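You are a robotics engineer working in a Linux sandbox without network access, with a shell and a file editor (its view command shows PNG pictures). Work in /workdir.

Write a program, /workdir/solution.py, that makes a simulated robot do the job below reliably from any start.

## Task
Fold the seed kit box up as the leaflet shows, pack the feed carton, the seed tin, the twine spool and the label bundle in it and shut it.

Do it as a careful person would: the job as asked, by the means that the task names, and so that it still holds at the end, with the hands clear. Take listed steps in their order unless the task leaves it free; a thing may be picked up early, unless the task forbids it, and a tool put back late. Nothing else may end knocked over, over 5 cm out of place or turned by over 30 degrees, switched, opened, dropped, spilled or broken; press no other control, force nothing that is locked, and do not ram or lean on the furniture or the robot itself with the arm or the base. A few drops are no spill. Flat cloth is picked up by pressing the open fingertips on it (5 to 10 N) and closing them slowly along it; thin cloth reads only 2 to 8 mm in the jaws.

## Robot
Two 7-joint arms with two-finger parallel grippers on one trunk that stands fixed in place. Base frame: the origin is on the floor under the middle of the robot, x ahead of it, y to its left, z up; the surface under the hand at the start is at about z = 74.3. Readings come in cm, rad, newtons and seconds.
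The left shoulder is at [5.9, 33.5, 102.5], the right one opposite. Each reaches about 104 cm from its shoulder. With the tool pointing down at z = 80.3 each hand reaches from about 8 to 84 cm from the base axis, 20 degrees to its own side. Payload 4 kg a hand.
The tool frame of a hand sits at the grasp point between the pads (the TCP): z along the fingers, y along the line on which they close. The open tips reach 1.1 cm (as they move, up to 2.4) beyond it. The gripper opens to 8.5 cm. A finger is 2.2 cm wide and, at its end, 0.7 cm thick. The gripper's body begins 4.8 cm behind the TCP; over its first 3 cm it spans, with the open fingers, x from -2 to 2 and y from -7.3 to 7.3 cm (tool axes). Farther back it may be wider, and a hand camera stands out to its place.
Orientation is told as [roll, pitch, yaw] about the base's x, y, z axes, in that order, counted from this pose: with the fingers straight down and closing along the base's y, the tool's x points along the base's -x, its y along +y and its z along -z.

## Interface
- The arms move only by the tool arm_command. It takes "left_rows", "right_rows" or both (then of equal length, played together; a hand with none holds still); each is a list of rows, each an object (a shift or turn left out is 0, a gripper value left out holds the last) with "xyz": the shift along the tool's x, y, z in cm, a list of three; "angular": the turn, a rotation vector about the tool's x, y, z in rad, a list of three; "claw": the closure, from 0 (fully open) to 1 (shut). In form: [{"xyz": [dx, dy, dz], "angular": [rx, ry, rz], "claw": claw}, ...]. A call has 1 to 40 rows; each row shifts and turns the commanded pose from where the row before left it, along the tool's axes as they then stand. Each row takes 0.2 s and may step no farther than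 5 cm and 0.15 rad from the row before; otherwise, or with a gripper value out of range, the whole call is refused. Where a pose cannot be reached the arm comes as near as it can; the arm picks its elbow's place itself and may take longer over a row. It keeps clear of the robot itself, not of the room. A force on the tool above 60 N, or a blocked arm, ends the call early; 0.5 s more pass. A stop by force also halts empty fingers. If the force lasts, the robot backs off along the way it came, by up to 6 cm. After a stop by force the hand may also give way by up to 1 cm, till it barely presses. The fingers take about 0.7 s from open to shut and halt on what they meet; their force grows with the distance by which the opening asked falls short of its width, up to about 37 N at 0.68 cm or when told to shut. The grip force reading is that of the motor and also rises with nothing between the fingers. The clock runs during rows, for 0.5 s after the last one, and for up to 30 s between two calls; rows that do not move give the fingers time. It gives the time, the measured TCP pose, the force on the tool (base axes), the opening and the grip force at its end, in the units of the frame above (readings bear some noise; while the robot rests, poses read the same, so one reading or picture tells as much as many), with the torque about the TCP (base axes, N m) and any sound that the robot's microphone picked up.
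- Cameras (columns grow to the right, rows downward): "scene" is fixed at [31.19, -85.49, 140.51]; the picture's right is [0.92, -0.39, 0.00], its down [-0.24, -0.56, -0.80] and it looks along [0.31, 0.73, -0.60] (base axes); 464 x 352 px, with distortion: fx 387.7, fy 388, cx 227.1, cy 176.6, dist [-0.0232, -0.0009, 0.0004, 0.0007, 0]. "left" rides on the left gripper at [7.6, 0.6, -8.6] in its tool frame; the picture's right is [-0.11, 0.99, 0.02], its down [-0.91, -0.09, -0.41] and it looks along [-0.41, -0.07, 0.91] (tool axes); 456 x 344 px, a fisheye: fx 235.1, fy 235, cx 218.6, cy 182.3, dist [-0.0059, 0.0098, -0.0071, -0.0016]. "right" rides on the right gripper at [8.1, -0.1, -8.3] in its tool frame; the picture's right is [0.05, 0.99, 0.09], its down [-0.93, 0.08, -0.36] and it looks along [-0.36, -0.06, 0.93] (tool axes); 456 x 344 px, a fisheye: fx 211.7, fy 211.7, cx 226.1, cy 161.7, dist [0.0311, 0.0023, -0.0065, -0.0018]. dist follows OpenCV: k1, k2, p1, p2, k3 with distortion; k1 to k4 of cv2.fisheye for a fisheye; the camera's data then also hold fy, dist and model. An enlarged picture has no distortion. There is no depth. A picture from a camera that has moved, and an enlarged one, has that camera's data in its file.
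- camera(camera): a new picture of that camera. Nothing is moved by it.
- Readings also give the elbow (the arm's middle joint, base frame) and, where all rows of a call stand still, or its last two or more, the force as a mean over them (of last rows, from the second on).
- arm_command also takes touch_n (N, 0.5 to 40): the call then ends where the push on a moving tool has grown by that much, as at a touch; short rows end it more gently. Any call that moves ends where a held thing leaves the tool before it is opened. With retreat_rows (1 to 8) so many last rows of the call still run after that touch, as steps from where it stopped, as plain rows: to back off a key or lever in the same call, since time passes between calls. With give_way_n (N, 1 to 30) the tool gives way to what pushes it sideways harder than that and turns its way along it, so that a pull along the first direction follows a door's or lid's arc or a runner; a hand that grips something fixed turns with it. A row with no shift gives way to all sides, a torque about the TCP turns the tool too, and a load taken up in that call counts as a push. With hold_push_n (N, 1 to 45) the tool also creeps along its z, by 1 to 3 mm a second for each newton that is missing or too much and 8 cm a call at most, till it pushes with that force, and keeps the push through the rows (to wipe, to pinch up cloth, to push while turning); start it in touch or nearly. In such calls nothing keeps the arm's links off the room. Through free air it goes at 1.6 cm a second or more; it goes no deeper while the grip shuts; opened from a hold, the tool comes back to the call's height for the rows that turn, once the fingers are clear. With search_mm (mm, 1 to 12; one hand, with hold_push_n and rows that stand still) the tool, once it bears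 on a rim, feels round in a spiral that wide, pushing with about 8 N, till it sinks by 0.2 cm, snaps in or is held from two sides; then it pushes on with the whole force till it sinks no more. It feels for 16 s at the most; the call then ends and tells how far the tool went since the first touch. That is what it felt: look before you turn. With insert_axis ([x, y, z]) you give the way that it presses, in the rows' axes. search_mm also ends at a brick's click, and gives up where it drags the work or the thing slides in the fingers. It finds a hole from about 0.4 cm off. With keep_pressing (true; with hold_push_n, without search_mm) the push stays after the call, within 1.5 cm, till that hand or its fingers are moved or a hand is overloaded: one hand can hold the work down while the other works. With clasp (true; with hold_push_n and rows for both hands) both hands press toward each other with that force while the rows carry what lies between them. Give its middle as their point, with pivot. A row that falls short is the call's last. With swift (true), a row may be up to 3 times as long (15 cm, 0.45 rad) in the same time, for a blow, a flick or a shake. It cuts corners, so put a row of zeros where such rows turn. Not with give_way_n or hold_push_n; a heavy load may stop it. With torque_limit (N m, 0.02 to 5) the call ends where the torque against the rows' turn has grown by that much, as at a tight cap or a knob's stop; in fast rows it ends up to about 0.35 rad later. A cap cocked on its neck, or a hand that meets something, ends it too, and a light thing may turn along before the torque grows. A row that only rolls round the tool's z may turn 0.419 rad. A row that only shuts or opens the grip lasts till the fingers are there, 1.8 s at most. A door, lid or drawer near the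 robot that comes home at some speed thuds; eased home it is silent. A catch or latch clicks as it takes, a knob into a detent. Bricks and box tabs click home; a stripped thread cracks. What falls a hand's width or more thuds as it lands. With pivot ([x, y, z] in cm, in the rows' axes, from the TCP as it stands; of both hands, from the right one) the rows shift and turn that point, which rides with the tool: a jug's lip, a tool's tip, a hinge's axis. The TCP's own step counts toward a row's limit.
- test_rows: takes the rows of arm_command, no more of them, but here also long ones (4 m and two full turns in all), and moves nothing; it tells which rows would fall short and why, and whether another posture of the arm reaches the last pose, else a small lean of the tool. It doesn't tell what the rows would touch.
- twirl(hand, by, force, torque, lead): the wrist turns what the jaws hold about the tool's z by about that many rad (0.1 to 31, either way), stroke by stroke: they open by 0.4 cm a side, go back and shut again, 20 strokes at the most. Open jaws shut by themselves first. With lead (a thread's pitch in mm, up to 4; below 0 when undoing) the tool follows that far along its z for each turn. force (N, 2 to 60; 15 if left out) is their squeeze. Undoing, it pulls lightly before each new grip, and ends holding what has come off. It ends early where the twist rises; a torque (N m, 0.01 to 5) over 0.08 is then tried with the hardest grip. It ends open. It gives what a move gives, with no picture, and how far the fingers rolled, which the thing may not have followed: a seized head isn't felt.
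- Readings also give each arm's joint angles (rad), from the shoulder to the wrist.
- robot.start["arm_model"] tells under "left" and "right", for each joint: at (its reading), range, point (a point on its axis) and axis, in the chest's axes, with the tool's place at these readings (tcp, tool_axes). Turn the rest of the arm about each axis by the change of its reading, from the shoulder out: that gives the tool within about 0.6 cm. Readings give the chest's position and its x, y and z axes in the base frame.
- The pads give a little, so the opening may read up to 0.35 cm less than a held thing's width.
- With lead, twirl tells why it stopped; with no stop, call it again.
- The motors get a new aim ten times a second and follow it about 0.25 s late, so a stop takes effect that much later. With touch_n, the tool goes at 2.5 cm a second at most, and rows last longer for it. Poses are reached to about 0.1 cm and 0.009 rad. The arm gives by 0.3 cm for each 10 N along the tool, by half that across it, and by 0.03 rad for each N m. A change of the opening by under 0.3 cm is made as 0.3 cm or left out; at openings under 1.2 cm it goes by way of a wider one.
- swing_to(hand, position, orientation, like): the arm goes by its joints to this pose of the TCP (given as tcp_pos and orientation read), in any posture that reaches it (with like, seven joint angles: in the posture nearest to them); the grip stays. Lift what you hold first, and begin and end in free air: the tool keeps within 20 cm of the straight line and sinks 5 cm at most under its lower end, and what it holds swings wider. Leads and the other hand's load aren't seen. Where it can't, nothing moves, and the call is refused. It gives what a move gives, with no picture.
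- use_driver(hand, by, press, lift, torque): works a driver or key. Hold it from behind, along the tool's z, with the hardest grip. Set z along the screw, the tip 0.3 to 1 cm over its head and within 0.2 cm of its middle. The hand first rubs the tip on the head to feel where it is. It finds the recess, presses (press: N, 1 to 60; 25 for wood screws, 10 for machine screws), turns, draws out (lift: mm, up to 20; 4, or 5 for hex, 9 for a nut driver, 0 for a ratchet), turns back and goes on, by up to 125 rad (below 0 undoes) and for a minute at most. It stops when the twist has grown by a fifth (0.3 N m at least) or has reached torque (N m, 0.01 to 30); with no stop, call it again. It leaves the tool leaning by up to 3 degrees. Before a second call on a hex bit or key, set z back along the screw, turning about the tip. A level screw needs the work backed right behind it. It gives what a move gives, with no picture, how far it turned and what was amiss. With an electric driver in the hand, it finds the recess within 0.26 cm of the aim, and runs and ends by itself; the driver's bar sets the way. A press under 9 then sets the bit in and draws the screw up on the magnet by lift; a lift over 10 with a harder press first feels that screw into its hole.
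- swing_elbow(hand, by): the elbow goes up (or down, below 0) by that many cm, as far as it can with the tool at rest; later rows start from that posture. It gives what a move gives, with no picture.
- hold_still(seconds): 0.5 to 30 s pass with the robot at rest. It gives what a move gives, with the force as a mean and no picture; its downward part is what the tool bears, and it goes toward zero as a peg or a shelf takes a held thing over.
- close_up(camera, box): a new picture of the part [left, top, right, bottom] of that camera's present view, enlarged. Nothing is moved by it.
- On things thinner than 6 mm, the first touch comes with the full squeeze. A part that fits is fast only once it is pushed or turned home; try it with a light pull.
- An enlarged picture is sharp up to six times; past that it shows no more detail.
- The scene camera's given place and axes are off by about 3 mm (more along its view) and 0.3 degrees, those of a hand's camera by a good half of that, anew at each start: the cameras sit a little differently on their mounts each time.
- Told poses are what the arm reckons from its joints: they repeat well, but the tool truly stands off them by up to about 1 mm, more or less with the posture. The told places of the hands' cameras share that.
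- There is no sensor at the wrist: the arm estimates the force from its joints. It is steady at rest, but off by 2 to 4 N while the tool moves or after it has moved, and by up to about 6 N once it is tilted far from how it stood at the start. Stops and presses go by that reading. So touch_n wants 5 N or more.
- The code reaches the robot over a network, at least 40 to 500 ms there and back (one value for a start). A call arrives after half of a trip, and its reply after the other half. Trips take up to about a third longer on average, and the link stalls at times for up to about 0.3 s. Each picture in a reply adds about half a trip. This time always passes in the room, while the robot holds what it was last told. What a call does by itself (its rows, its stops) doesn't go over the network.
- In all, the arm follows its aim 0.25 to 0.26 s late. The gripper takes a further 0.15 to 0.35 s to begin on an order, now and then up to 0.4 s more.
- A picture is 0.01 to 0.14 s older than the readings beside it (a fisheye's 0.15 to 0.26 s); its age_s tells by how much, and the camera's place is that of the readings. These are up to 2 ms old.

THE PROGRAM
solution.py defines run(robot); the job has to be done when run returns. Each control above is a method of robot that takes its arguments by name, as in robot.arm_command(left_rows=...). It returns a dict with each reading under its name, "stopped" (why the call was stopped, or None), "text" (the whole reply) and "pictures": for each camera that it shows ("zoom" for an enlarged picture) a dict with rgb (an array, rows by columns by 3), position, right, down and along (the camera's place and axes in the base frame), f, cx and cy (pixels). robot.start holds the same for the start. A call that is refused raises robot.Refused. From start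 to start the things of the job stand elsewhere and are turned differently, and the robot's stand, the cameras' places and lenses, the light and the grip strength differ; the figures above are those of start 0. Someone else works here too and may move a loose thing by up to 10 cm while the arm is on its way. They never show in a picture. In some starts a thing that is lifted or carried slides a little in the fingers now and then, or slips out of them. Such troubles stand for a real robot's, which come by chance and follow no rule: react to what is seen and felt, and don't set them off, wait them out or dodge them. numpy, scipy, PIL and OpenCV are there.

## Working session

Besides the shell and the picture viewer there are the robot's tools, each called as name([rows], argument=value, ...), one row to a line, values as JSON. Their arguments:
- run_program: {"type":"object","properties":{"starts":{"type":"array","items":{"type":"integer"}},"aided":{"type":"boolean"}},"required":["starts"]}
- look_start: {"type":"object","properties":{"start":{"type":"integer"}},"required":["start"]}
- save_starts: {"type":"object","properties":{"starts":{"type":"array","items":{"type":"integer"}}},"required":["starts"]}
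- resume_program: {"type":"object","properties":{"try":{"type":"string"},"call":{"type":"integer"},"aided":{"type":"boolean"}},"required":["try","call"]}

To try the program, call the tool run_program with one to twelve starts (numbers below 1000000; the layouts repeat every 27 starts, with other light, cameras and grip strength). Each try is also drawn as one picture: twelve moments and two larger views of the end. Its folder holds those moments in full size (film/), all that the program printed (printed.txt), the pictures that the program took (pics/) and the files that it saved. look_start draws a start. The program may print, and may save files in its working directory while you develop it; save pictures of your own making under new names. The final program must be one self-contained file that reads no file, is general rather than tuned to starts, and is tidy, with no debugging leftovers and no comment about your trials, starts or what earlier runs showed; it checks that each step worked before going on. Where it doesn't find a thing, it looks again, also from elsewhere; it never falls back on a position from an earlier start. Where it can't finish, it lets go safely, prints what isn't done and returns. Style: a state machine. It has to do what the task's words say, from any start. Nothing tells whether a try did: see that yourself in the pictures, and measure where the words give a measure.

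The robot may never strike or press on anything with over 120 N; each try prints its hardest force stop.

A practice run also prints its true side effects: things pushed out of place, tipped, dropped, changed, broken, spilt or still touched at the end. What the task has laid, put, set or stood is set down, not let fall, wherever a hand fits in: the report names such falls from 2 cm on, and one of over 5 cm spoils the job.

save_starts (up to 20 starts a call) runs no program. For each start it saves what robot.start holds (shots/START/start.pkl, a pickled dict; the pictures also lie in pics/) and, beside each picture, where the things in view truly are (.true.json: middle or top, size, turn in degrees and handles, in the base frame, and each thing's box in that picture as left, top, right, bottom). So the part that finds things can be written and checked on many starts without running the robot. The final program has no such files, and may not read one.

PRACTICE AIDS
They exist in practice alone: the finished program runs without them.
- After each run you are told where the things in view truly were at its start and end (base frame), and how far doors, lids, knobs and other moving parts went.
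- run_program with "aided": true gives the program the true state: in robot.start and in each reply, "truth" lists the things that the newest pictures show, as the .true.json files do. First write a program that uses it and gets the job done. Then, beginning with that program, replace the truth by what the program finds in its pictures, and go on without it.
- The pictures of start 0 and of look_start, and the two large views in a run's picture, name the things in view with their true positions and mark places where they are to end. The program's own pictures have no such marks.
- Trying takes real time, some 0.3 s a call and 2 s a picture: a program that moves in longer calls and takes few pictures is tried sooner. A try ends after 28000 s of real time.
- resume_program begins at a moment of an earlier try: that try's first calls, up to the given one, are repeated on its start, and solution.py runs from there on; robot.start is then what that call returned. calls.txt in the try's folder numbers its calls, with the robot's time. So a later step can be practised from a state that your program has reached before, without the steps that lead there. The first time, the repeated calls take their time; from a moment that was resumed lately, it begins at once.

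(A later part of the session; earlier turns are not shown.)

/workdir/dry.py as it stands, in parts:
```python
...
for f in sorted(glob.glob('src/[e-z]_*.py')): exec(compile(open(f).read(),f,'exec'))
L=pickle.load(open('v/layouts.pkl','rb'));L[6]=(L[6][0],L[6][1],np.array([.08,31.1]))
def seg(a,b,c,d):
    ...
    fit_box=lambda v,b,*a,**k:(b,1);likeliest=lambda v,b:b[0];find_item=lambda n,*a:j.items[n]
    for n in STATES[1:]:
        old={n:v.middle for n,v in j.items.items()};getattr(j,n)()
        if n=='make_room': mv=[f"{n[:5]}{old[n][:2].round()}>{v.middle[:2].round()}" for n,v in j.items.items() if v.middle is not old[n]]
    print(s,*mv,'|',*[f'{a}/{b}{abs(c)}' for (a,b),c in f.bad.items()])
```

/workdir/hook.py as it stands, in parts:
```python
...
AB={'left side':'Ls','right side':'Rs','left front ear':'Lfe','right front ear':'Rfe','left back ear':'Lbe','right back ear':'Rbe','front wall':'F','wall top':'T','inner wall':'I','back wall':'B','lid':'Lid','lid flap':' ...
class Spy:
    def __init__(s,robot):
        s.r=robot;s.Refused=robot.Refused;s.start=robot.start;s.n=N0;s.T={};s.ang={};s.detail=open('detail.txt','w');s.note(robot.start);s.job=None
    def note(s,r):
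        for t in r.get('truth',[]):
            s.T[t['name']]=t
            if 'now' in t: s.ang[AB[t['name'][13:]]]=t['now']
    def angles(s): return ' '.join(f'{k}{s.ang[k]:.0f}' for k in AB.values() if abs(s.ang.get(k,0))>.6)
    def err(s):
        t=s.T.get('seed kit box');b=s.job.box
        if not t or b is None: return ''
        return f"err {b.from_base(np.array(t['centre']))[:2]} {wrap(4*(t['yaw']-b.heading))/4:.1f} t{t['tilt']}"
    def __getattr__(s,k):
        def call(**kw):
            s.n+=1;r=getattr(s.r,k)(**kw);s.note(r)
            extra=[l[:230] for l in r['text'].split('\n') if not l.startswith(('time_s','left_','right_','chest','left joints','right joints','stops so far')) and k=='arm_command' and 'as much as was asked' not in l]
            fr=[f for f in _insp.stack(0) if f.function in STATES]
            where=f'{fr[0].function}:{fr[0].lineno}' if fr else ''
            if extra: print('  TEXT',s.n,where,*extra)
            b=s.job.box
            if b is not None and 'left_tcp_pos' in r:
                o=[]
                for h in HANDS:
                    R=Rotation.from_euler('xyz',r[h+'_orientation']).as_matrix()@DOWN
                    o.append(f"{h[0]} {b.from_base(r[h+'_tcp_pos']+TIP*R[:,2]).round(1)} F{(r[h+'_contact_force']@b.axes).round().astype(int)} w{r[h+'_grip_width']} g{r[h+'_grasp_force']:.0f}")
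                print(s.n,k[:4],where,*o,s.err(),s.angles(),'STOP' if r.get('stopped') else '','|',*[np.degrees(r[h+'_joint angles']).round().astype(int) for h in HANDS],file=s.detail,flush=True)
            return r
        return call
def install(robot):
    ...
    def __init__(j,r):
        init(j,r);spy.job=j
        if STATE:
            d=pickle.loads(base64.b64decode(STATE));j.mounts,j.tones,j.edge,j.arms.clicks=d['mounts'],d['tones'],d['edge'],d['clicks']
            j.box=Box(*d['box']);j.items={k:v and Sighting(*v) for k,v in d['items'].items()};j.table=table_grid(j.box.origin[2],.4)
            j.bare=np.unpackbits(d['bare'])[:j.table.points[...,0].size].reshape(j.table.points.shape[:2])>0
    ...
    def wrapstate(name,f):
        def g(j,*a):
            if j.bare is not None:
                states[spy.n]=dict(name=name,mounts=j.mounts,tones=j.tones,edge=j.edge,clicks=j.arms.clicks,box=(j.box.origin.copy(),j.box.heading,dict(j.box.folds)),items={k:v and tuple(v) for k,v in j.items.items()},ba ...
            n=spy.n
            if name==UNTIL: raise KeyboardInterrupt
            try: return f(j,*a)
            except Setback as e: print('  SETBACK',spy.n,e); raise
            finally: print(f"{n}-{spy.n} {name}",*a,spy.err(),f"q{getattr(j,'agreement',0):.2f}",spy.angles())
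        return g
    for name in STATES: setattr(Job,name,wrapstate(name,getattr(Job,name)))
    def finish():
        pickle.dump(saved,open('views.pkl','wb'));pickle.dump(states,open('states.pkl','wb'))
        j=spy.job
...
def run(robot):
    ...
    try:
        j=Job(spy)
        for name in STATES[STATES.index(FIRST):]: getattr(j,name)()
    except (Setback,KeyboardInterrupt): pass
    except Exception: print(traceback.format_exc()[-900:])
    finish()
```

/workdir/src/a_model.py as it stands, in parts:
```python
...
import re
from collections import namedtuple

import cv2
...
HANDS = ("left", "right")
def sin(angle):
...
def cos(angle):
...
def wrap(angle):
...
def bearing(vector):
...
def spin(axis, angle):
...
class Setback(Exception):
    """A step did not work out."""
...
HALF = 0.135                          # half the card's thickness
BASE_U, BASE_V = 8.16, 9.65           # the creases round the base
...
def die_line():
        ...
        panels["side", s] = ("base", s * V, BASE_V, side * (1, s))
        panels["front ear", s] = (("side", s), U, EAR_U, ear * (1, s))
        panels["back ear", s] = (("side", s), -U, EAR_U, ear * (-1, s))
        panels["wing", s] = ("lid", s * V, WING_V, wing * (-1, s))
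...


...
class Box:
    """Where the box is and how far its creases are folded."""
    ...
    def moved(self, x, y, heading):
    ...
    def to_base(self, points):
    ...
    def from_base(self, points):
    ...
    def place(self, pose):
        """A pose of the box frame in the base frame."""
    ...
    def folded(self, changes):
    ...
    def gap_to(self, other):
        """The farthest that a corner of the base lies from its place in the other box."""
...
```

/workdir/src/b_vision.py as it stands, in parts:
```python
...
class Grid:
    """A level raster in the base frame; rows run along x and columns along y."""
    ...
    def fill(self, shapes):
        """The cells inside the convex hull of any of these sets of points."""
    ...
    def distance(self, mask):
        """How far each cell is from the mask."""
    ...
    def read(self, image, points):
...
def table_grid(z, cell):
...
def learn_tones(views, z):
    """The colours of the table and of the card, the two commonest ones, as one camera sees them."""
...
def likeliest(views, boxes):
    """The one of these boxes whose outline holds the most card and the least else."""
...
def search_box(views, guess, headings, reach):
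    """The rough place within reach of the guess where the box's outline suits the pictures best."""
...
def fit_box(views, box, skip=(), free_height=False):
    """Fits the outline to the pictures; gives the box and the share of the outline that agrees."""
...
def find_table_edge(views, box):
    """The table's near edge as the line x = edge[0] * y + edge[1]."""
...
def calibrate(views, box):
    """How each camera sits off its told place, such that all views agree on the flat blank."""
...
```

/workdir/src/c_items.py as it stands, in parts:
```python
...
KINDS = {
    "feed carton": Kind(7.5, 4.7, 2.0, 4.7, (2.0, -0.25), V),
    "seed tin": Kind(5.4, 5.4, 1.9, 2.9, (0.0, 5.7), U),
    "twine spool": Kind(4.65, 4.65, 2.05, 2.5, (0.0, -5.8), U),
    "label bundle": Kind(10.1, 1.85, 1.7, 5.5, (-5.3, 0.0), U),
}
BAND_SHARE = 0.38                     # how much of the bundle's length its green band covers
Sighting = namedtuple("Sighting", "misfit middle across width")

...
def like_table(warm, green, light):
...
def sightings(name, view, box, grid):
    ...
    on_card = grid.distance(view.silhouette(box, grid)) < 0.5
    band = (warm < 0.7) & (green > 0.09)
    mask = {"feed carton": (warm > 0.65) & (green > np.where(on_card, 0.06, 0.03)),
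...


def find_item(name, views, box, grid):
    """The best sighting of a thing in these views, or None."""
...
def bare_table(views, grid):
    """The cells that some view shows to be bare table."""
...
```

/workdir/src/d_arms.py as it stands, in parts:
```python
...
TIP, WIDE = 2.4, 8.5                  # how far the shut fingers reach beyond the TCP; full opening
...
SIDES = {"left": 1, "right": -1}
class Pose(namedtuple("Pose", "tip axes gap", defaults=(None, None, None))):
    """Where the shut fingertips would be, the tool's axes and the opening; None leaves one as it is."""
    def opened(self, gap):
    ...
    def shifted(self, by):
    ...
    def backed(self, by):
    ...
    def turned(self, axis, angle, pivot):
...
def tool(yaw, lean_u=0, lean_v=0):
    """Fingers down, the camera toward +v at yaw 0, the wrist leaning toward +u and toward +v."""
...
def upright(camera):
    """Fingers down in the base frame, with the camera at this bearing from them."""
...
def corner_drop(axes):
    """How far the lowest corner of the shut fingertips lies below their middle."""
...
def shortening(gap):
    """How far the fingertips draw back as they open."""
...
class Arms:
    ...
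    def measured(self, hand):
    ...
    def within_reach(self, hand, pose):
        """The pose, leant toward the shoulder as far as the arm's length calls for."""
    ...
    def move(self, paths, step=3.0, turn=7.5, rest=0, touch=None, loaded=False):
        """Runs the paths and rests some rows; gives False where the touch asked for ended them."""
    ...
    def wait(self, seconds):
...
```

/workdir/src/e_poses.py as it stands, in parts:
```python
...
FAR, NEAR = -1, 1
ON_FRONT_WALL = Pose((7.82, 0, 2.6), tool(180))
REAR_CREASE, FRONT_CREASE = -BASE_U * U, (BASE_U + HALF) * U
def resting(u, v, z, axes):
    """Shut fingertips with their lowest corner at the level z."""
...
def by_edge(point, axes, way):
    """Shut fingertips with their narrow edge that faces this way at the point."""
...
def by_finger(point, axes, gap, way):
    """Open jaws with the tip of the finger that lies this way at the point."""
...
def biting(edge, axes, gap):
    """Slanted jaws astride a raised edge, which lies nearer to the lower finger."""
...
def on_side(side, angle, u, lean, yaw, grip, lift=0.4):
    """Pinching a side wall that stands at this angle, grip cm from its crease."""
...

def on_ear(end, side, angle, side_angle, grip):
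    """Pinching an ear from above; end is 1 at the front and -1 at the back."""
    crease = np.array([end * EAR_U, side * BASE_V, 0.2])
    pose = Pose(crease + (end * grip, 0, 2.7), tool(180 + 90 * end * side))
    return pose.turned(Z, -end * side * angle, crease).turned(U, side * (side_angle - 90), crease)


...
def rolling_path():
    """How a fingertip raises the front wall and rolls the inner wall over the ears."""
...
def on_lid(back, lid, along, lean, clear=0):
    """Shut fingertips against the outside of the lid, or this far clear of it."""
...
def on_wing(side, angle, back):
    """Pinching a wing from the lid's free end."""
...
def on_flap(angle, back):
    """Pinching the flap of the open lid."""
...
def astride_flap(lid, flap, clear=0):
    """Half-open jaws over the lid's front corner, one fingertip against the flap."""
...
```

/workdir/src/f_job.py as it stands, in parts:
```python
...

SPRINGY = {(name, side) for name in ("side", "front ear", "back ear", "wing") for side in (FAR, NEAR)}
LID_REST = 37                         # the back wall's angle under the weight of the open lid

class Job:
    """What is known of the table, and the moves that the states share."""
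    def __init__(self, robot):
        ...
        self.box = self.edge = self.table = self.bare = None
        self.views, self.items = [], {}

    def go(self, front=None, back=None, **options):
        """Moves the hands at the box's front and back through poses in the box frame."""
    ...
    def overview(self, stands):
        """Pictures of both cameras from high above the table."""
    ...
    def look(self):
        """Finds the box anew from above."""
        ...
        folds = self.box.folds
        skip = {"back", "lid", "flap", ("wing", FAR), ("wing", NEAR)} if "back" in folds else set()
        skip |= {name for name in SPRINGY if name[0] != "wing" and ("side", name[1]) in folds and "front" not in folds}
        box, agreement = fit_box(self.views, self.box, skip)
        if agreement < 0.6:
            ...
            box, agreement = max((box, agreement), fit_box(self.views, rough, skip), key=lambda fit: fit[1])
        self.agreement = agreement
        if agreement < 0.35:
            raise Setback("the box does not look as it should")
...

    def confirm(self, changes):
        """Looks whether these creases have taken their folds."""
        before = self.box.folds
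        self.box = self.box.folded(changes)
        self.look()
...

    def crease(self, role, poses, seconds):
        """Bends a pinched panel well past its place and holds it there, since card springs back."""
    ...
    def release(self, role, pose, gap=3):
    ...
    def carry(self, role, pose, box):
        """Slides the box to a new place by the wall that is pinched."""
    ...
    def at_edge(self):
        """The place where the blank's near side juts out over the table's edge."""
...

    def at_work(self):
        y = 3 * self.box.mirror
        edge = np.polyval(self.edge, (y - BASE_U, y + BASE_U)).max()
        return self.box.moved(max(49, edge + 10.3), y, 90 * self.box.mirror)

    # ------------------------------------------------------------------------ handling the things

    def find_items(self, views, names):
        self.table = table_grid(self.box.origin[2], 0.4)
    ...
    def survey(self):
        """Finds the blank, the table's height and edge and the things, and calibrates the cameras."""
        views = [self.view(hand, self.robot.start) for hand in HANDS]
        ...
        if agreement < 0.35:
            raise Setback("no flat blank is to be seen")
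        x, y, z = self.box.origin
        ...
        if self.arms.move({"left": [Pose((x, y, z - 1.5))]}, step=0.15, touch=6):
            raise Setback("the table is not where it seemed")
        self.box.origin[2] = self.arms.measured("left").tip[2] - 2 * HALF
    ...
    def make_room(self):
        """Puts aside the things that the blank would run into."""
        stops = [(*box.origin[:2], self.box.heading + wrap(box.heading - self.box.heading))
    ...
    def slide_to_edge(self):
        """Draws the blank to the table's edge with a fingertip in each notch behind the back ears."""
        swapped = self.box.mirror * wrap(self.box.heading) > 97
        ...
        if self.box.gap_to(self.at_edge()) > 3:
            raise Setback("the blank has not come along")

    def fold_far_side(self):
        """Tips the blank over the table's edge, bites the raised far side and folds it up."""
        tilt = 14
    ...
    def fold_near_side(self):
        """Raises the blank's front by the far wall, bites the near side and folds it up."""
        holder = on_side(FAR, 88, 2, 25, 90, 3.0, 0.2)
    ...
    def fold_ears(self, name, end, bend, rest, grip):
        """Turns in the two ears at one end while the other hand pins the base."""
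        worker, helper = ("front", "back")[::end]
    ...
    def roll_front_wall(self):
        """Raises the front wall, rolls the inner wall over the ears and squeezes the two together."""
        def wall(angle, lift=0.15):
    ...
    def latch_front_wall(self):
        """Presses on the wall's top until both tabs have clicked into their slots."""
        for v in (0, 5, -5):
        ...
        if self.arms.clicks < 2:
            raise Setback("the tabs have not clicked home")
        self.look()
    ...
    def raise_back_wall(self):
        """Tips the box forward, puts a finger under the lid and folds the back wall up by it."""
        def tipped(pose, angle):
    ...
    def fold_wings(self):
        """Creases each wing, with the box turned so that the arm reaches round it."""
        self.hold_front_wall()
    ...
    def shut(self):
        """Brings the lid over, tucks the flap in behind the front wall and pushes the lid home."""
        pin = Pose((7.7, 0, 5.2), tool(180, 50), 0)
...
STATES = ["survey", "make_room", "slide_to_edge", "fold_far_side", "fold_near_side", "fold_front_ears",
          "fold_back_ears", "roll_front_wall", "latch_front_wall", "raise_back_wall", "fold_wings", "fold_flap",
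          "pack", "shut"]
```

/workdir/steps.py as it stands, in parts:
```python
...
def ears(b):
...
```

View /workdir/v/m.png

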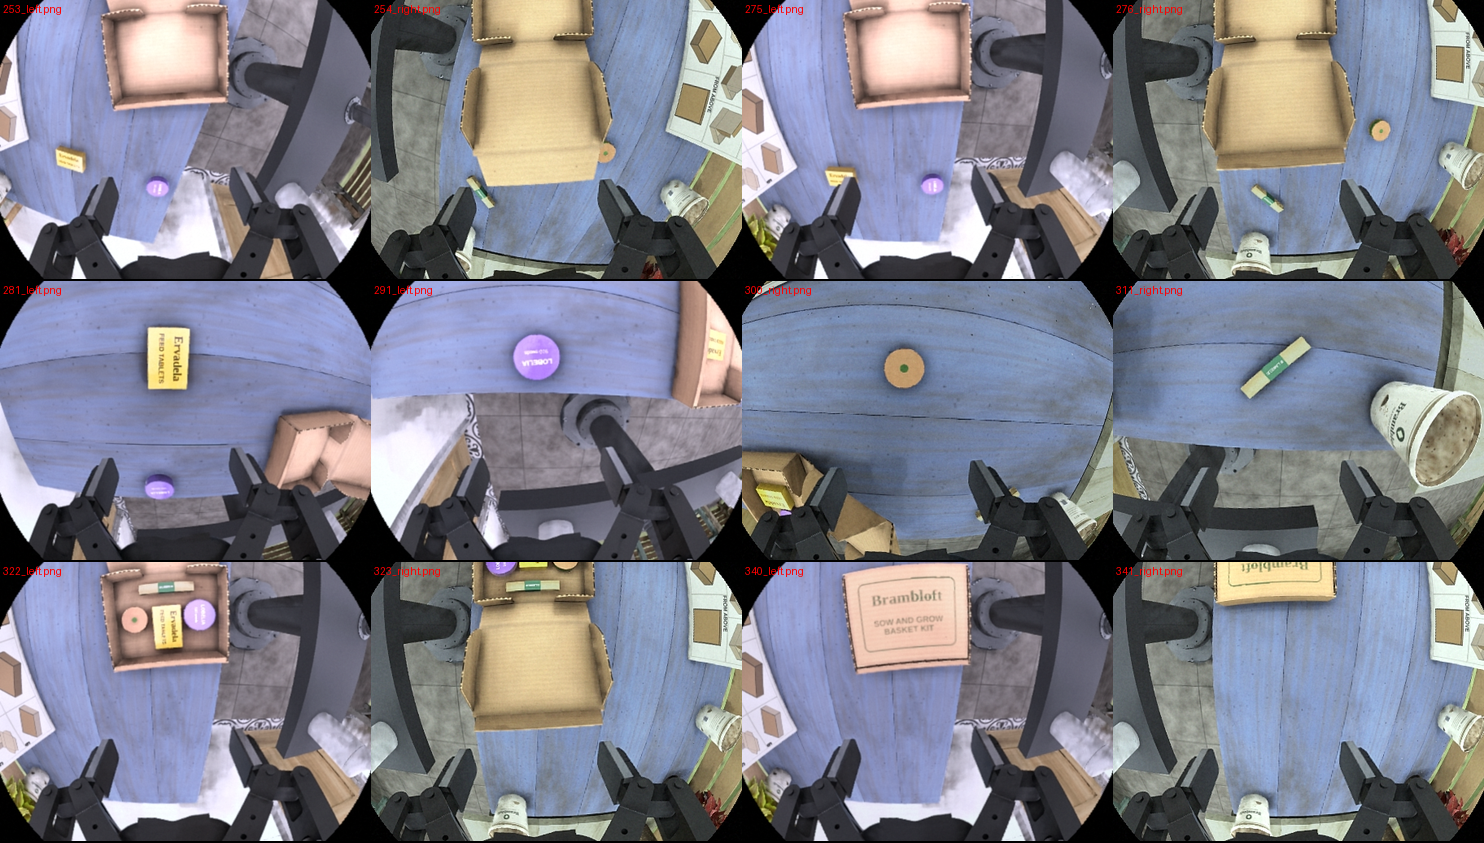

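```bash
cd /workdir && python3 - <<'EOF'
s=open('src/f_job.py').read()
a=s.index('    # ------------------------------------------------------------------------ handling the things')
head=s[:a]
head=head.replace('''SPRINGY = {(name, side) for name in ("side", "front ear", "back ear", "wing") for side in (FAR, NEAR)}
''','''SIDE_PANELS = {(name, side) for name in ("side", "front ear", "back ear") for side in (FAR, NEAR)}
LID_PANELS = {"back", "lid", "flap", ("wing", FAR), ("wing", NEAR)}
ONE_PLY, THREE_PLY = (0.15, 0.7), (0.7, 1.3)
''')
head=head.replace('''        self.views, self.items = [], {}
''','''        self.views, self.items, self.packed = [], {}, set()
        self.handled = set()          # panels that have been bent, whether or not their fold is finished
        self.loaded = None            # the hand that holds one of the things
''')
head=head.replace('''        skip = {"back", "lid", "flap", ("wing", FAR), ("wing", NEAR)} if "back" in folds else set()
        skip |= {name for name in SPRINGY if name[0] != "wing" and ("side", name[1]) in folds and "front" not in folds}
''','''        skip = {name for name in SIDE_PANELS if ("side", name[1]) in self.handled and "front" not in folds}
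        if "back" in self.handled:
            skip |= LID_PANELS
        if "front" in self.handled and "front" not in folds:
            skip |= {"front", "top", "inner"}
''')
a=head.index('    def confirm(');b=head.index('    def crease(')
head=head[:a]+'''    def gauge(self, name, angles):
        """Which of these angles of a crease suits the last look best."""
        return likeliest(self.views, [self.box.folded({name: angle}) for angle in angles]).folds[name]

    def confirm(self, changes, along_with=()):
        """Looks whether these creases have taken their folds, and notes them if so."""
        before = self.box.folds
        self.box = self.box.folded({**changes, **dict(along_with)})
        try:
            self.look()
            if not all(self.gauge(name, (angle, 0)) for name, angle in changes.items()):
                raise Setback("the fold has not held")
        except Setback:
            self.box.folds = before
            raise

    def pinch(self, role, thickness=ONE_PLY):
        self.go(**{role: [Pose(gap=0)]}, rest=5)
        self.check_grip(role, thickness)

    def check_grip(self, role, thickness=ONE_PLY):
        if self.arms.measured(self.hand(role)).gap > thickness[1]:
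            self.arms.wait(2)
        if not thickness[0] < self.arms.measured(self.hand(role)).gap < thickness[1]:
            raise Setback("the fingers do not hold the card")

'''+head[b:]
head=head.replace('''    def at_work(self):
''','''    def at_work(self, margin=0.7):
        """The place straight before the robot where the base lies wholly on the table."""
''').replace("max(49, edge + 10.3)","max(49, edge + BASE_V + margin)")
head+='''    def let_go(self):
        """Sets down what is held, opens the fingers and draws both hands clear."""
        arms = self.arms
        if self.loaded:
            tip = arms.aims[self.loaded].tip
            with suppress(Setback):
                arms.move({self.loaded: [Pose(np.array([*tip[:2], self.table.z + 0.3]))]}, step=0.5, touch=6)
            self.loaded = None
        for hand in sorted(HANDS, key=lambda hand: -arms.aims[hand].tip[2]):
            pose = arms.measured(hand)
            clear = pose.opened(None).backed(8)
            for path in ([Pose(gap=pose.gap + 1.5 if pose.gap > 0.1 else 0)], [arms.within_reach(hand, clear)],
                         [arms.within_reach(hand, clear.shifted(max(0, 97 - clear.tip[2]) * Z))]):
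                with suppress(Setback):
                    arms.move({hand: path}, step=1.5, rest=3)

    def find_items(self, views, names):
        self.table = table_grid(self.box.origin[2], 0.4)
        card = self.table.fill(self.box.to_base(slab) for slab in self.box.slabs().values())
        on_table = self.table.points[..., 0] > np.polyval(self.edge, self.table.points[..., 1])
        self.bare = bare_table(views, self.table) | (self.table.distance(card) < 1.5) & on_table
        for name in names:
            self.items[name] = find_item(name, views, self.box, table_grid(self.table.z + KINDS[name].height, 0.2))
        for gaps in self.gaps_to_items().values():
            self.bare |= (gaps < 1.5) & on_table

    def search_items(self, names):
        """Looks all over the table for these things, if need be also from other places."""
        for stands in (((65, 28), (44, 26)), ((62, 46), (40, 46)), ((60, 14), (42, 14))):
            self.find_items(self.overview(stands), names)
            names = [name for name in names if self.items[name] is None]
            if not names:
                return
        raise Setback(f"the {names[0]} is nowhere to be seen")

    def gaps_to_items(self):
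        return {name: np.linalg.norm(self.table.points[..., :2] - seen.middle[:2], axis=2) - KINDS[name].radius
                for name, seen in self.items.items() if seen}

    def clearance(self, name):
        """For each cell of the table, how far it is from anything but this thing and flat card."""
        upstanding = self.table.fill(self.box.to_base(slab) for slab in self.box.slabs().values()
                                     if slab[..., 2].max() > 1)
        others = [gaps for other, gaps in self.gaps_to_items().items() if other != name]
        return np.min([self.table.distance(~self.bare | upstanding), *others], axis=0)

    def in_box(self, point):
        return "front" in self.box.folds and (np.abs(self.box.from_base(point)[:2]) < (BASE_U, BASE_V)).all()

    def hover(self, name, hand=None):
        """Brings a hand over the thing and looks at it closely; gives that hand."""
        for _ in range(4):
            if self.items[name] is None:
                self.search_items([name])
            middle = self.items[name].middle
            if hand is None or middle[1] * SIDES[hand] < -12:
                hand = HANDS[int(middle[1] < 0)]
            other = HANDS[hand == "left"]
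            above = Pose(middle + (-6, 0, 10), upright(0), WIDE)
            self.arms.move({hand: [self.arms.within_reach(hand, pose) for pose in (above.shifted(10 * Z), above)],
                            other: [Pose((44, 32 * SIDES[other], self.table.z + 24), upright(0))]}, rest=2)
            seen = self.items[name] = find_item(name, [self.view(hand)], self.box, Grid(middle, (16, 16), 0.08))
            if seen and np.linalg.norm(seen.middle - middle) < 2:
                return hand
            self.rise(hand)
        raise Setback(f"the {name} is not where it was seen")

    def rise(self, hand):
        """Takes a hand straight up, above everything on the table."""
        pose = self.arms.aims[hand].opened(None)
        high = pose.shifted((self.table.z + 22 - pose.tip[2]) * Z)
        self.arms.move({hand: [self.arms.within_reach(hand, goal) for goal in (high, Pose(high.tip, upright(0)))]})

    def pick(self, name):
        """Takes a thing gently by its sides; gives the hand."""
        hand = self.hover(name)
        seen, kind = self.items[name], KINDS[name]
        gap, across = min(seen.width + (1 if self.in_box(seen.middle) else 2), WIDE), seen.across
        if kind.length == kind.width:
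            room = self.clearance(name)
            across = max(sorted(range(0, 180, 15), key=lambda way: abs(way - 90)), key=lambda way: min(
                4, *self.table.read(room, seen.middle + np.outer((-6, -4, 4, 6), spin(Z, way) @ U))))
        arm = bearing(seen.middle - self.arms.shoulders[hand])
        axes = upright(arm + wrap(2 * (across + 90 - arm)) / 2)
        grasp = self.arms.within_reach(hand, Pose(seen.middle - (kind.height - 0.5) * Z, axes, gap))
        grasp = grasp.shifted((gap / 2 * abs(grasp.axes[2, 1]) - shortening(seen.width)) * Z)
        self.arms.move({hand: [self.arms.within_reach(hand, grasp.shifted(10 * Z)), grasp.backed(5)]})
        if not self.arms.move({hand: [grasp]}, step=0.5, touch=8):
            raise Setback(f"a finger came down on something by the {name}")
        for squeeze in (0.6, 0.95):
            self.arms.move({hand: [Pose(gap=seen.width - squeeze)]}, rest=6)
            if self.arms.reply[hand + "_grasp_force"] > 6:
                return hand
        raise Setback(f"the fingers have missed the {name}")

    def transfer(self, name, goal, jaws=None):
        """Sets a thing down on the goal, if asked with the jaws along a bearing; gives the hand."""
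        hand = self.loaded = self.pick(name)
        grasp, width = self.arms.aims[hand], self.arms.measured(hand).gap
        top = KINDS[name].height * Z
        foot = self.items[name].middle - top
        turn = 0 if jaws is None else wrap(2 * (jaws - bearing(grasp.axes[:, 1]))) / 2
        twist = wrap(bearing(grasp.axes[:, 0]) - bearing(goal - self.arms.shoulders[hand])) + turn
        if abs(twist) > 120:
            turn -= 180 * np.sign(twist)
        halfway, down = (grasp.turned(Z, share * turn, foot).shifted(share * (goal - foot)) for share in (0.5, 1))
        behind = self.box.from_base(foot)[0] < -5 and not self.in_box(foot)
        height = 3 if not self.box.folds else 19 if behind else 6.8
        path = [self.arms.within_reach(hand, pose.shifted(height * Z)) for pose in (grasp, halfway, down)]
        try:
            self.arms.move({hand: [grasp.backed(2.5), *path, down.shifted(2.8 * Z)]}, step=2, loaded=True)
            self.arms.move({hand: [down.shifted(-0.1 * Z)]}, step=0.4, touch=6, loaded=True)
        except Slip:
            self.loaded = None
            raise
        finally:
            tip = self.arms.measured(hand).tip
            self.items[name] = self.items[name]._replace(middle=np.array([*tip[:2], goal[2]]) + top)
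        self.arms.move({hand: [Pose(gap=width + 0.9)]}, rest=4)
        self.loaded = None
        self.arms.move({hand: [self.arms.within_reach(hand, down.backed(7))]}, step=2)
        self.rise(hand)
        return hand

'''
open('src/f_job.py','w').write(head)
p='src/a_model.py';t=open(p).read()
t=t.replace('from collections import namedtuple\n','from collections import Counter, namedtuple\nfrom contextlib import suppress\nfrom enum import Enum\n')
open(p,'w').write(t)
p='src/c_items.py';t=open(p).read()
t=t.replace('''BAND_SHARE = 0.38                     # how much of the bundle's length its green band covers
''','''# Against card only the green part of these things stands out: its share of their length and width.
GREEN_PARTS = {"twine spool": (0.22, 0.22), "label bundle": (0.38, 1)}
''')
a=t.index('    band = (warm');b=t.index('def find_item')
t=t[:a]+'''    leafy = (green > 0.09) & ((warm < 0.7) | (name == "twine spool"))
    mask = {"feed carton": (warm > 0.6) & (green > np.where(on_card, 0.06, 0.03)),
            "seed tin": green < -0.14,
            "twine spool": np.where(on_card, leafy, (warm > 0.65) & (green < 0.2) & (light > -0.45)),
            "label bundle": leafy | (warm > 0.45) & ~on_card}[name]
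    disc = cv2.getStructuringElement(cv2.MORPH_ELLIPSE, (int(0.5 / grid.cell) | 1,) * 2)
    mask = cv2.morphologyEx(np.uint8(ndimage.binary_closing(mask, iterations=2)), cv2.MORPH_OPEN, disc)
    labels = ndimage.label(ndimage.binary_fill_holes(mask))[0]
    ground = np.where(on_card, np.abs(green) < 0.1, like_table(warm, green, light))
    for label, count in enumerate(np.bincount(labels.ravel())):
        if label == 0 or not 0.3 < count * grid.cell ** 2 < 70:
            continue
        patch = labels == label
        points = grid.points[patch]
        spreads, ways = np.linalg.eigh(np.cov(points[:, :2].T))
        size = np.sqrt(spreads[::-1] * (16 if kind.length == kind.width else 12))
        in_card = on_card[patch].mean() > 0.8
        length, width = size / (GREEN_PARTS.get(name, 1) if in_card else 1)
        misfit = np.hypot(np.log(length / kind.length), (width - kind.width) / 5)
        if misfit < 0.5:
            away = grid.distance(patch)
            misfit += (0.5 if in_card else 1) * (1 - ground[(away > 0.6) & (away < 1.8)].mean())
            misfit += name == "label bundle" and leafy[patch].mean() < 0.1
            yield Sighting(misfit, points.mean(axis=0), bearing(ways[:, 0]), width)


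'''+t[b:]
open(p,'w').write(t)
EOF
cat > src/g_states.py <<'EOF'

# ---------------------------------------------------------------------------- the states

class State(Enum):
    SURVEY = "find the blank and the things"
    MAKE_ROOM = "put the things out of the blank's way"
    SLIDE = "draw the blank to the table's edge"
    FAR_SIDE = "fold the far side up"
    NEAR_SIDE = "fold the near side up"
    FRONT_EARS = "turn the front ears in"
    BACK_EARS = "turn the back ears in"
    FRONT_WALL = "roll the front wall over the ears"
    LATCH = "press the tabs into their slots"
    BACK_WALL = "fold the back wall up"
    WINGS = "fold the lid's wings"
    FLAP = "fold the lid's flap"
    PACK = "pack the things"
    SHUT = "shut the lid"
    DONE = "nothing"


def survey(job):
    """Finds the blank, the table's height and edge and the things, and calibrates the cameras."""
    arms = job.arms
    views = [job.view(hand) for hand in HANDS]
    arms.move({hand: [Pose((45, 26 * side, 106), upright(-90 * side))] for hand, side in SIDES.items()})
    views += job.overview(((42, 24), (65, 28)) if job.box is None else ((46, 14), (62, 16)))
    for hand in HANDS:
        job.tones[hand] = learn_tones([view for view in views if view.hand == hand], 74)
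    for view in views:
        view.tones = job.tones[view.hand]
    rough = search_box(views[2:], Box((54, 0, 74), 90, {}), range(0, 360, 4), 22)
    job.box, agreement = fit_box(views, rough, free_height=True)
    if agreement < 0.35:
        raise Setback("no flat blank is to be seen")
    x, y, z = job.box.origin
    arms.move({"left": [Pose((x - 4, y + 4, z + 2), upright(0), 0)], "right": [Pose((45, -30, z + 25))]})
    if arms.move({"left": [Pose((x - 4, y + 4, z - 1.5))]}, step=0.15, touch=6):
        raise Setback("the table is not where it seemed")
    job.box.origin[2] = arms.measured("left").tip[2] - 2 * HALF
    arms.move({hand: [Pose((x - 2, y - 5 * job.box.mirror + 14 * side, z + 22), upright(0), WIDE)]
               for hand, side in SIDES.items()}, rest=2)
    views += [job.view(hand) for hand in HANDS]
    if fit_box(views[-2:], job.box)[1] < 0.35:
        raise Setback("the blank has been moved")
    job.mounts = calibrate(views, job.box)
    job.box = fit_box(views[-2:], job.box)[0]
    job.edge = find_table_edge(views[2:6], job.box)
    job.find_items(views[2:6], KINDS)
    return State.MAKE_ROOM


def make_room(job):
    """Puts aside the things that the blank would run into."""
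    missing = [name for name in KINDS if job.items[name] is None]
    if missing:
        job.search_items(missing)
    stops = [(*box.origin[:2], job.box.heading + wrap(box.heading - job.box.heading))
             for box in (job.box, job.at_edge(), job.at_work())]
    places = np.vstack([np.linspace(*stops[:2], 12), np.linspace(*stops[1:], 6)])
    slabs, cells = job.box.slabs().values(), job.table.points
    lane = job.table.distance(job.table.fill(job.box.moved(*place).to_base(slab) for place in places for slab in slabs))
    for name, kind in KINDS.items():
        middle = job.items[name].middle
        if job.table.read(lane, middle[None])[0] < kind.radius + 2:
            stretch = np.linalg.norm((cells - job.arms.shoulders[HANDS[int(middle[1] < 0)]])[..., :2], axis=2)
            room = np.min([lane - 3.5, job.clearance(name) - 4, 70 - stretch, stretch - 22], axis=0)
            merit = 12 * np.minimum(room, kind.radius) - np.linalg.norm(cells - middle, axis=2)
            job.transfer(name, cells.reshape(-1, 3)[merit.argmax()])
    planned = job.box
    job.look()
    if job.box.gap_to(planned) > 2:
        raise Setback("the blank has been moved")
    return State.SLIDE


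def slide(job):
    """Draws the blank to the table's edge with a fingertip in each notch behind the back ears."""
    swapped = job.box.mirror * wrap(job.box.heading) > 97
    sides = dict(zip(HANDS[::job.box.mirror], (FAR, NEAR) if swapped else (NEAR, FAR)))

    def fingertip(hand, u, v, z):
        pose = job.box.place(Pose((u, sides[hand] * v, z), tool(180 + 20 * sides[hand]), 0))
        pose = job.arms.within_reach(hand, pose)
        return pose.shifted(corner_drop(pose.axes) * Z)

    def both(near, far, **options):
        return job.arms.move({hand: [fingertip(hand, *point) for point in (near if side == NEAR else far)]
                              for hand, side in sides.items()}, **options)

    over, beside = [(-15.6, 13.6, 14), (-15.6, 13.6, 0.7)], [(-15.6, 13.6, -0.2)]
    near_notch, far_notch = [(-14.95, 12.65, -0.2)], [(-14.8, 12.3, -0.2)]
    both(over, over, step=2)
    both(beside + near_notch, beside + far_notch, step=0.4)
    job.box = job.at_edge()
    both(near_notch, far_notch, step=0.8, turn=2.3)
    both([(-15.4, 13.6, 0), (-15.4, 13.6, 1.5), (-12, 8, 1.5), (-12, 8, 0)], far_notch, step=1.5)
    both([(-12, 8, 0), (-12, 8, 3), (-15, 13, 16)], [(-15.4, 13.6, 0), (-15.4, 13.6, 3), (-15, 13, 16)], step=1.5)
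    job.go([Pose((8, 13 * sides[job.hand("front")], 20))])
    job.look()
    if job.box.gap_to(job.at_edge()) > 3:
        raise Setback("the blank has not come along")
    return State.FAR_SIDE


def fold_far_side(job):
    """Tips the blank over the table's edge, bites the raised far side and folds it up."""
    def wall(angle):
        return on_side(FAR, angle, 0, 30, 90, 3.3)

    name = ("side", FAR)
    standing = job.gauge(name, (0, 40, 60, 85)) if name in job.handled else 0
    if standing:
        job.go([wall(max(standing, 60)).backed(8).opened(WIDE), wall(max(standing, 60))])
    elif job.box.gap_to(job.at_edge()) > 3:
        return State.MAKE_ROOM
    else:
        tilt, brink = 14, job.box.origin[0] - np.polyval(job.edge, job.box.origin[1])
        raised = np.array([0, brink + 0.3 - (brink + 15) * cos(tilt), (brink + 15) * sin(tilt)])
        bite, presser = biting(raised, tool(90, 30, -31), WIDE), resting(-3, 14.2, 2 * HALF, tool(180, -12))
        job.go([Pose((10, -8, 14), bite.axes, WIDE), bite.shifted(3 * Z), bite],
               [presser.shifted((-5, 0, 12)), presser.shifted(3 * Z), presser.shifted(0.4 * Z)])
        job.go(back=[presser.shifted(-((13.2 - brink) * sin(tilt) + 0.15) * Z)], step=0.3)
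        job.go([Pose(gap=1.5)], rest=4)
        job.go(back=[presser.shifted(5 * Z), Pose((-20, 0, 14), tool(180))])
    job.pinch("front")
    job.handled.add(name)
    job.go([wall(angle) for angle in np.linspace(max(standing, 60), 90, 3)], step=1)
    job.carry("front", wall(90), job.at_work())
    job.crease("front", [wall(angle) for angle in np.linspace(100, 147, 5)], 11)
    job.go([wall(angle) for angle in np.linspace(135, 86, 5)], step=1)
    job.release("front", wall(86))
    job.confirm({name: 86})
    return State.NEAR_SIDE


def fold_near_side(job):
    """Raises the blank's front by the far wall, bites the near side and folds it up."""
    def wall(angle):
        return on_side(NEAR, angle, 4, -15, 270, 2.8)

    name = ("side", NEAR)
    standing = job.gauge(name, (0, 40, 60, 80)) if name in job.handled else 0
    start, holder = wall(max(standing, 55)), on_side(FAR, 88, 2, 25, 90, 3.0, 0.2)
    job.go([holder.backed(8).opened(4.2), holder], [Pose((-12, 12, 16), tool(225), 6)])
    job.pinch("front")
    job.carry("front", holder, job.at_work())
    if standing:
        job.go(back=[start.backed(7).opened(WIDE), start])
    else:
        bite = biting(np.array([4, 14.97, 0]), tool(270, -15, 35), 6).turned(V, -15, REAR_CREASE)
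        job.go([holder.shifted(0.2 * Z).turned(V, -15, REAR_CREASE)], turn=3.5)
        job.go(back=[bite.shifted((-2, -1, 8)), bite.shifted(2.5 * Z), bite], step=1.5)
        job.go(back=[Pose(gap=2.8)], rest=4)
        job.go([holder], [start], step=0.5, turn=3)
    job.pinch("back")
    job.handled.add(name)
    job.release("front", holder)
    job.go([Pose((22, -5, 16), tool(180))])
    job.crease("back", [wall(angle) for angle in np.linspace(max(standing, 55), 135, 8)], 9)
    job.go(back=[wall(angle) for angle in np.linspace(124, 80, 5)], step=1)
    job.release("back", wall(80))
    job.confirm({name: 80})
    return State.FRONT_EARS


def fold_ears(job, kind, end, bend, rest, grip):
    """Turns in the two ears at one end while the other hand pins the base."""
    worker, helper = ("front", "back")[::end]
    pin = resting(-6 * end, 0, 2 * HALF, tool(180, -35 * end))
    job.go(**{helper: [pin.shifted(8 * Z), pin.shifted(0.4 * Z)]}, step=2)
    job.go(**{helper: [pin.shifted(-0.5 * Z)]}, step=0.4)
    for side in (FAR, NEAR):
        if (kind, side) in job.box.folds:
            continue
        start, gap = (45, WIDE) if (kind, side) in job.handled else (0, 4.2)
        bending = [on_ear(end, side, angle, grip) for angle in np.linspace(start, bend, 12)]
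        easing = [on_ear(end, side, angle, grip) for angle in np.linspace(bend, rest + 3, 6)]
        job.go(**{worker: [bending[0].backed(7).opened(gap), bending[0]]})
        job.pinch(worker)
        job.handled.add((kind, side))
        job.crease(worker, bending, 7)
        job.go(**{worker: easing})
        job.release(worker, easing[-1], 2.5)
        job.box = job.box.folded({(kind, side): rest})
    job.go(**{helper: [pin.shifted((end, 0, 8))], worker: [Pose((14 * end, 0, 16), tool(180))]})
    job.confirm({(kind, FAR): rest, (kind, NEAR): rest})


def fold_front_ears(job):
    fold_ears(job, "front ear", 1, 140, 82, 3.7)
    return State.BACK_EARS


def fold_back_ears(job):
    fold_ears(job, "back ear", -1, 152, 90, 4.3)
    return State.FRONT_WALL


def roll_front_wall(job):
    """Raises the front wall, rolls the inner wall over the ears and squeezes the two together."""
    def wall(angle, lift=0.15):
        return on_side(NEAR, angle, -2, -22, 90, 2.8, lift)

    squeeze = Pose((7.6, 4.8, 2.2), tool(180, 0, 35))
    job.go([Pose((24, 0, 12), tool(270, 28), 0), Pose((24, 0, 6)), Pose((22, 0, 4))],
           [Pose((-8, 10, 14), wall(80).axes, 4.2), wall(80).backed(7), wall(80)])
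    job.pinch("back")
    job.go(back=[wall(90), wall(90, 0.4).turned(V, -14, REAR_CREASE)], turn=3.5)
    job.go([by_edge((17.8, -3, 2), tool(270, 28), -U)], step=1.5)
    job.handled.add("front")
    job.go(back=[wall(90, -0.4)], turn=3)
    job.go(rolling_path(), step=0.5, turn=3.5)
    job.release("back", wall(88), 2.5)
    job.go(back=[Pose((-8, 20, 13), tool(90, -10, 30)), Pose((-6, 22, 13), squeeze.axes, 5),
                 squeeze.shifted(-1.3 * U).backed(13), squeeze.shifted(-1.3 * U)], step=1.5)
    job.go(back=[squeeze.opened(0)], step=0.3, rest=14)
    job.go([Pose((3, -4, 9)), Pose((22, -4, 14))], step=1.5)
    job.check_grip("back", THREE_PLY)
    job.release("back", squeeze, 2.5)
    job.go(back=[Pose((-14, 5, 18))])
    job.confirm({"front": 90}, {"top": 90, "inner": 90, ("side", FAR): 89, ("side", NEAR): 89,
                                ("front ear", FAR): 90, ("front ear", NEAR): 90})
    return State.LATCH


def latch(job):
    """Presses on the wall's top until both tabs have clicked into their slots."""
    for v in (0, 5, -5):
        if job.arms.clicks < 2:
            job.go([Pose((7.3, v, 9), tool(270), 0), Pose((7.3, v, 6))])
            job.go([Pose((7.3, v, 4.2))], step=0.3, rest=3)
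            job.go([Pose((7.3, v, 9))])
    if job.arms.clicks < 2:
        hold_front_wall(job)
        raise Setback("the tabs have not clicked home")
    job.look()
    return State.BACK_WALL


def hold_front_wall(job):
    job.go([ON_FRONT_WALL.backed(7).opened(3.4), ON_FRONT_WALL])
    job.pinch("front", THREE_PLY)


def raise_back_wall(job):
    """Tips the box forward, puts a finger under the lid and folds the back wall up by it."""
    def tipped(pose, angle):
        return pose.turned(V, angle, FRONT_CREASE)

    job.go(back=[Pose((-42, 0, 20), tool(90, -40), 0)])
    hold_front_wall(job)
    job.handled.add("back")
    job.go([tipped(ON_FRONT_WALL, angle) for angle in (13, 26, 40)])
    job.go(back=[tipped(on_lid(0, 0, 22, 110, 7), 40), tipped(on_lid(0, 0, 13, 112, 2.5), 40)])
    job.go([tipped(ON_FRONT_WALL, angle) for angle in (30, 20, 10, 0)],
           [tipped(on_lid(54 - 1.35 * angle, 0, 13, 70 + angle), angle) for angle in (30, 20, 10, 0)], step=1.5)
    job.go(back=[on_lid(66, 0, 13, 60), on_lid(78, 3, 13, 50), on_lid(90, 6, 13, 40)], step=1.5)
    job.arms.wait(8)
    job.go(back=[on_lid(70, 0, 13, 55), on_lid(54, 0, 13, 60), on_lid(36, 0, 13, 60, 1), on_lid(36, 0, 25, 55, 2),
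                 Pose((-36, 0, 26), tool(135, -20))], step=1.5)
    job.release("front", ON_FRONT_WALL)
    job.confirm({"back": LID_REST})
    return State.WINGS


def fold_wings(job):
    """Creases each wing, with the box turned so that the arm reaches round it."""
    hold_front_wall(job)
    for side, x, heading in ((FAR, 48, 74), (NEAR, 51, 105)):
        if ("wing", side) in job.box.folds:
            continue
        job.carry("front", ON_FRONT_WALL, job.box.moved(x, 3 * job.box.mirror, heading * job.box.mirror))
        start, gap = (45, WIDE) if ("wing", side) in job.handled else (0, 6.8)
        grasp = on_wing(side, start, LID_REST)
        job.go(back=[grasp.backed(9).shifted(7 * Z).opened(gap), grasp.backed(7), grasp])
        job.pinch("back")
        job.handled.add(("wing", side))
        job.crease("back", [on_wing(side, angle, np.interp(angle, (start, 90), (LID_REST, 52)))
                            for angle in np.linspace(start, 152, 12)], 9)
        job.go(back=[on_wing(side, *angles) for angles in np.linspace((152, 52), (92, 42), 6)])
        job.release("back", on_wing(side, 90, 42), 2.5)
        job.box = job.box.folded({("wing", side): 89})
    job.go(back=[Pose((-30, 0, 28), tool(225, -20))])
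    job.release("front", ON_FRONT_WALL)
    job.confirm({("wing", FAR): 89, ("wing", NEAR): 89})
    return State.FLAP


def fold_flap(job):
    """Creases the lid's flap and puts the box in its place for packing."""
    hold_front_wall(job)
    start, gap = (30, WIDE) if "flap" in job.handled else (0, 6.8)
    grasp = on_flap(start, LID_REST)
    job.go(back=[grasp.backed(8).shifted(5 * Z).opened(gap), grasp.backed(8), grasp])
    job.pinch("back")
    job.handled.add("flap")
    job.crease("back", [on_flap(angle, LID_REST) for angle in np.linspace(start, 100, 9)], 6)
    job.go(back=[on_flap(angle, LID_REST) for angle in np.linspace(100, 60, 5)])
    job.release("back", on_flap(60, LID_REST))
    job.carry("front", ON_FRONT_WALL, job.at_work(2))
    job.release("front", ON_FRONT_WALL)
    job.confirm({"flap": 58})
    return State.PACK


def pack(job):
    """Lays the next thing in its place in the box and looks that it lies there."""
    name = next(name for name in KINDS if name not in job.packed)
    kind = KINDS[name]
    hand = job.transfer(name, job.box.to_base((*kind.place, 2 * HALF)), bearing(job.box.axes @ kind.jaws))
    job.rise(job.hover(name, hand))
    if not job.in_box(job.items[name].middle):
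        raise Setback(f"the {name} is not in the box")
    job.look()
    job.packed.add(name)
    return State.PACK if len(job.packed) < len(KINDS) else State.SHUT


def shut(job):
    """Brings the lid over, tucks the flap in behind the front wall and pushes the lid home."""
    pin = Pose((7.7, 0, 5.2), tool(180, 50), 0)
    job.go([pin.shifted((5, 0, 9)), pin.shifted(3 * Z), pin.shifted(1.2 * Z)],
           [Pose((-36, 0, 24), tool(90, -45), 0), on_lid(36, 0, 19, 58, 3), on_lid(36, 0, 13, 58, 1.5)])
    job.go([pin], step=0.4)
    job.go(back=[on_lid(55, 0, 13, 58), on_lid(75, 3, 13, 55), on_lid(90, 8, 12, 45), on_lid(90, 30, 10, 35)],
           step=1.2)
    job.go(back=[on_lid(90, 42, 8.5, 30), on_lid(90, 52, 7.5, 27), on_lid(90, 61, 7, 25)], step=0.6)
    job.go([Pose((9, 0, 6.8)), Pose((13, 0, 8)), Pose((12, 0, 16)), Pose((7, 0, 16), tool(180, 25), 4.8),
            astride_flap(60, 58, 1.5), astride_flap(61, 64)], step=1.5)
    backstop = [by_edge((u, 0, 4), tool(90, -25), U) for u in (-9.6, -8.1)]
    job.go(back=[on_lid(90, 61, 4, 25, 1), Pose((-11, 0, 7.5)), *backstop], step=1.2)
    job.go([astride_flap(61, flap) for flap in (70, 80, 90, 106)], step=0.5)
    job.go([astride_flap(lid, 106) for lid in (68, 77)], step=0.6)
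    job.go([by_finger((2.9, 0, z), tool(180, lean), 4.8, -U) for z, lean in ((6.8, 12), (5.65, -3))],
           step=0.4, turn=3.5, rest=3)
    job.arms.wait(8)
    job.go([Pose((5, 0, 12))], [Pose((-12, 0, 4)), Pose((-16, 0, 14))], step=1.5)
    job.confirm({"lid": 90}, {"back": 90, "flap": 90})
    return State.DONE


ACTIONS = {
    State.SURVEY: survey, State.MAKE_ROOM: make_room, State.SLIDE: slide,
    State.FAR_SIDE: fold_far_side, State.NEAR_SIDE: fold_near_side,
    State.FRONT_EARS: fold_front_ears, State.BACK_EARS: fold_back_ears,
    State.FRONT_WALL: roll_front_wall, State.LATCH: latch, State.BACK_WALL: raise_back_wall,
    State.WINGS: fold_wings, State.FLAP: fold_flap, State.PACK: pack, State.SHUT: shut,
}
TRIES = 4


def run(robot):
    """Each state gives the next one.  After a setback the robot lets go, looks and tries that state again."""
    job, state = Job(robot), State.SURVEY
    setbacks, unsure = Counter(), False
    while state is not State.DONE:
        try:
            if unsure and state is not State.SURVEY:
                job.look()
            state, unsure = ACTIONS[state](job), False
        except (Setback, robot.Refused) as trouble:
            print(f"Trying to {state.value}: {trouble}.")
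            job.let_go()
            unsure = True
            setbacks[state, len(job.packed)] += 1
            if setbacks[state, len(job.packed)] == TRIES:
                states = list(ACTIONS)
                print("Not done:", "; ".join(left.value for left in states[states.index(state):]))
                print("Not packed:", ", ".join(name for name in KINDS if name not in job.packed) or "nothing")
                return
    print("The box is folded, packed and shut.")
EOF
python3 - <<'EOF'
p='src/e_poses.py';s=open(p).read()
s=s.replace("def on_ear(end, side, angle, side_angle, grip)","def on_ear(end, side, angle, grip)").replace("side * (side_angle - 90)","-6 * side").replace('"""Pinching an ear from above; end','"""Pinching an ear of a side that leans out a little; end')
open(p,'w').write(s)
p='src/f_job.py';s=open(p).read()
s=s.replace("        before = self.box.folds\n","        before = {name: angle for name, angle in self.box.folds.items() if name not in changes}\n")
s=s.replace("        self.agreement = agreement\n","")
open(p,'w').write(s)
p='hook.py';s=open(p).read()
s=s.replace("class Spy:","STATES=[f.__name__ for f in ACTIONS.values()];_run=run;_fit=fit_box;Q=[0]\ndef fit_box(*a,**k):\n    r=_fit(*a,**k);Q[0]=r[1];return r\nclass Spy:")
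s=s.replace("q{getattr(j,'agreement',0):.2f}","q{Q[0]:.2f}")
s=s.replace("j.box=Box(*d['box']);","j.box=Box(*d['box']);j.handled=d['handled'];j.packed=d['packed'];").replace("dict(name=name,","dict(name=name,handled=set(j.handled),packed=set(j.packed),")
s=s.replace("    for name in STATES: setattr(Job,name,wrapstate(name,getattr(Job,name)))\n","    for k,f in list(ACTIONS.items()): ACTIONS[k]=wrapstate(f.__name__,f)\n    if FIRST!='survey': ACTIONS[State.SURVEY]=lambda j: list(ACTIONS)[STATES.index(FIRST)]\n")
s=s.replace("            except Setback as e: print('  SETBACK',spy.n,e); raise\n","")
s=s.replace("""    try:
        j=Job(spy)
        for name in STATES[STATES.index(FIRST):]: getattr(j,name)()
    except (Setback,KeyboardInterrupt): pass""","""    try: _run(spy)
    except KeyboardInterrupt: pass""")
s=s.replace("""finally: print(f"{n}-{spy.n} {name}",*a,spy.err(),f"q{Q[0]:.2f}",spy.angles())""","""except Setback: print(f"{n}-{spy.n} {name}",spy.err(),f"q{Q[0]:.2f}",spy.angles()); raise
            finally: print(f"== {n}-{spy.n} {name}",spy.err(),f"q{Q[0]:.2f}",spy.angles(),file=spy.detail)""")
s=s.replace("if extra: print(","if extra and extra!=['heard: click, click']: print(")
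open(p,'w').write(s)
p='dry.py';s=open(p).read()
s=s.replace("L=pickle","STATES=[f.__name__ for f in ACTIONS.values()]\nL=pickle")
s=s.replace("for n in STATES[1:]:","for n in STATES[1:-1]+['pack']*3+['shut']:").replace("getattr(j,n)()","globals()[n](j)")
s=s.replace("for (a,b),c in f.bad.items()])","for (a,b),c in f.bad.items() if not(b[1:]=='q7' and a[:6] in('fold_f','roll_f'))])")
open(p,'w').write(s)
EOF
python3 dry.py | cut -d'|' -f2 | cat -n; python3 build.py
```

```text
     1	 make_room:71/lfar73
     2	
     3	
     4	 make_room:71/lfar76 slide:93/lfar74
     5	
     6	
     7	
     8	
     9	
    10	 fold_far_side:121/lfar73 fold_far_side:124/lfar73 fold_far_side:126/lfar73
    11	
    12	
    13	
    14	
    15	
    16	
    17	
    18	
    19	
    20	
```

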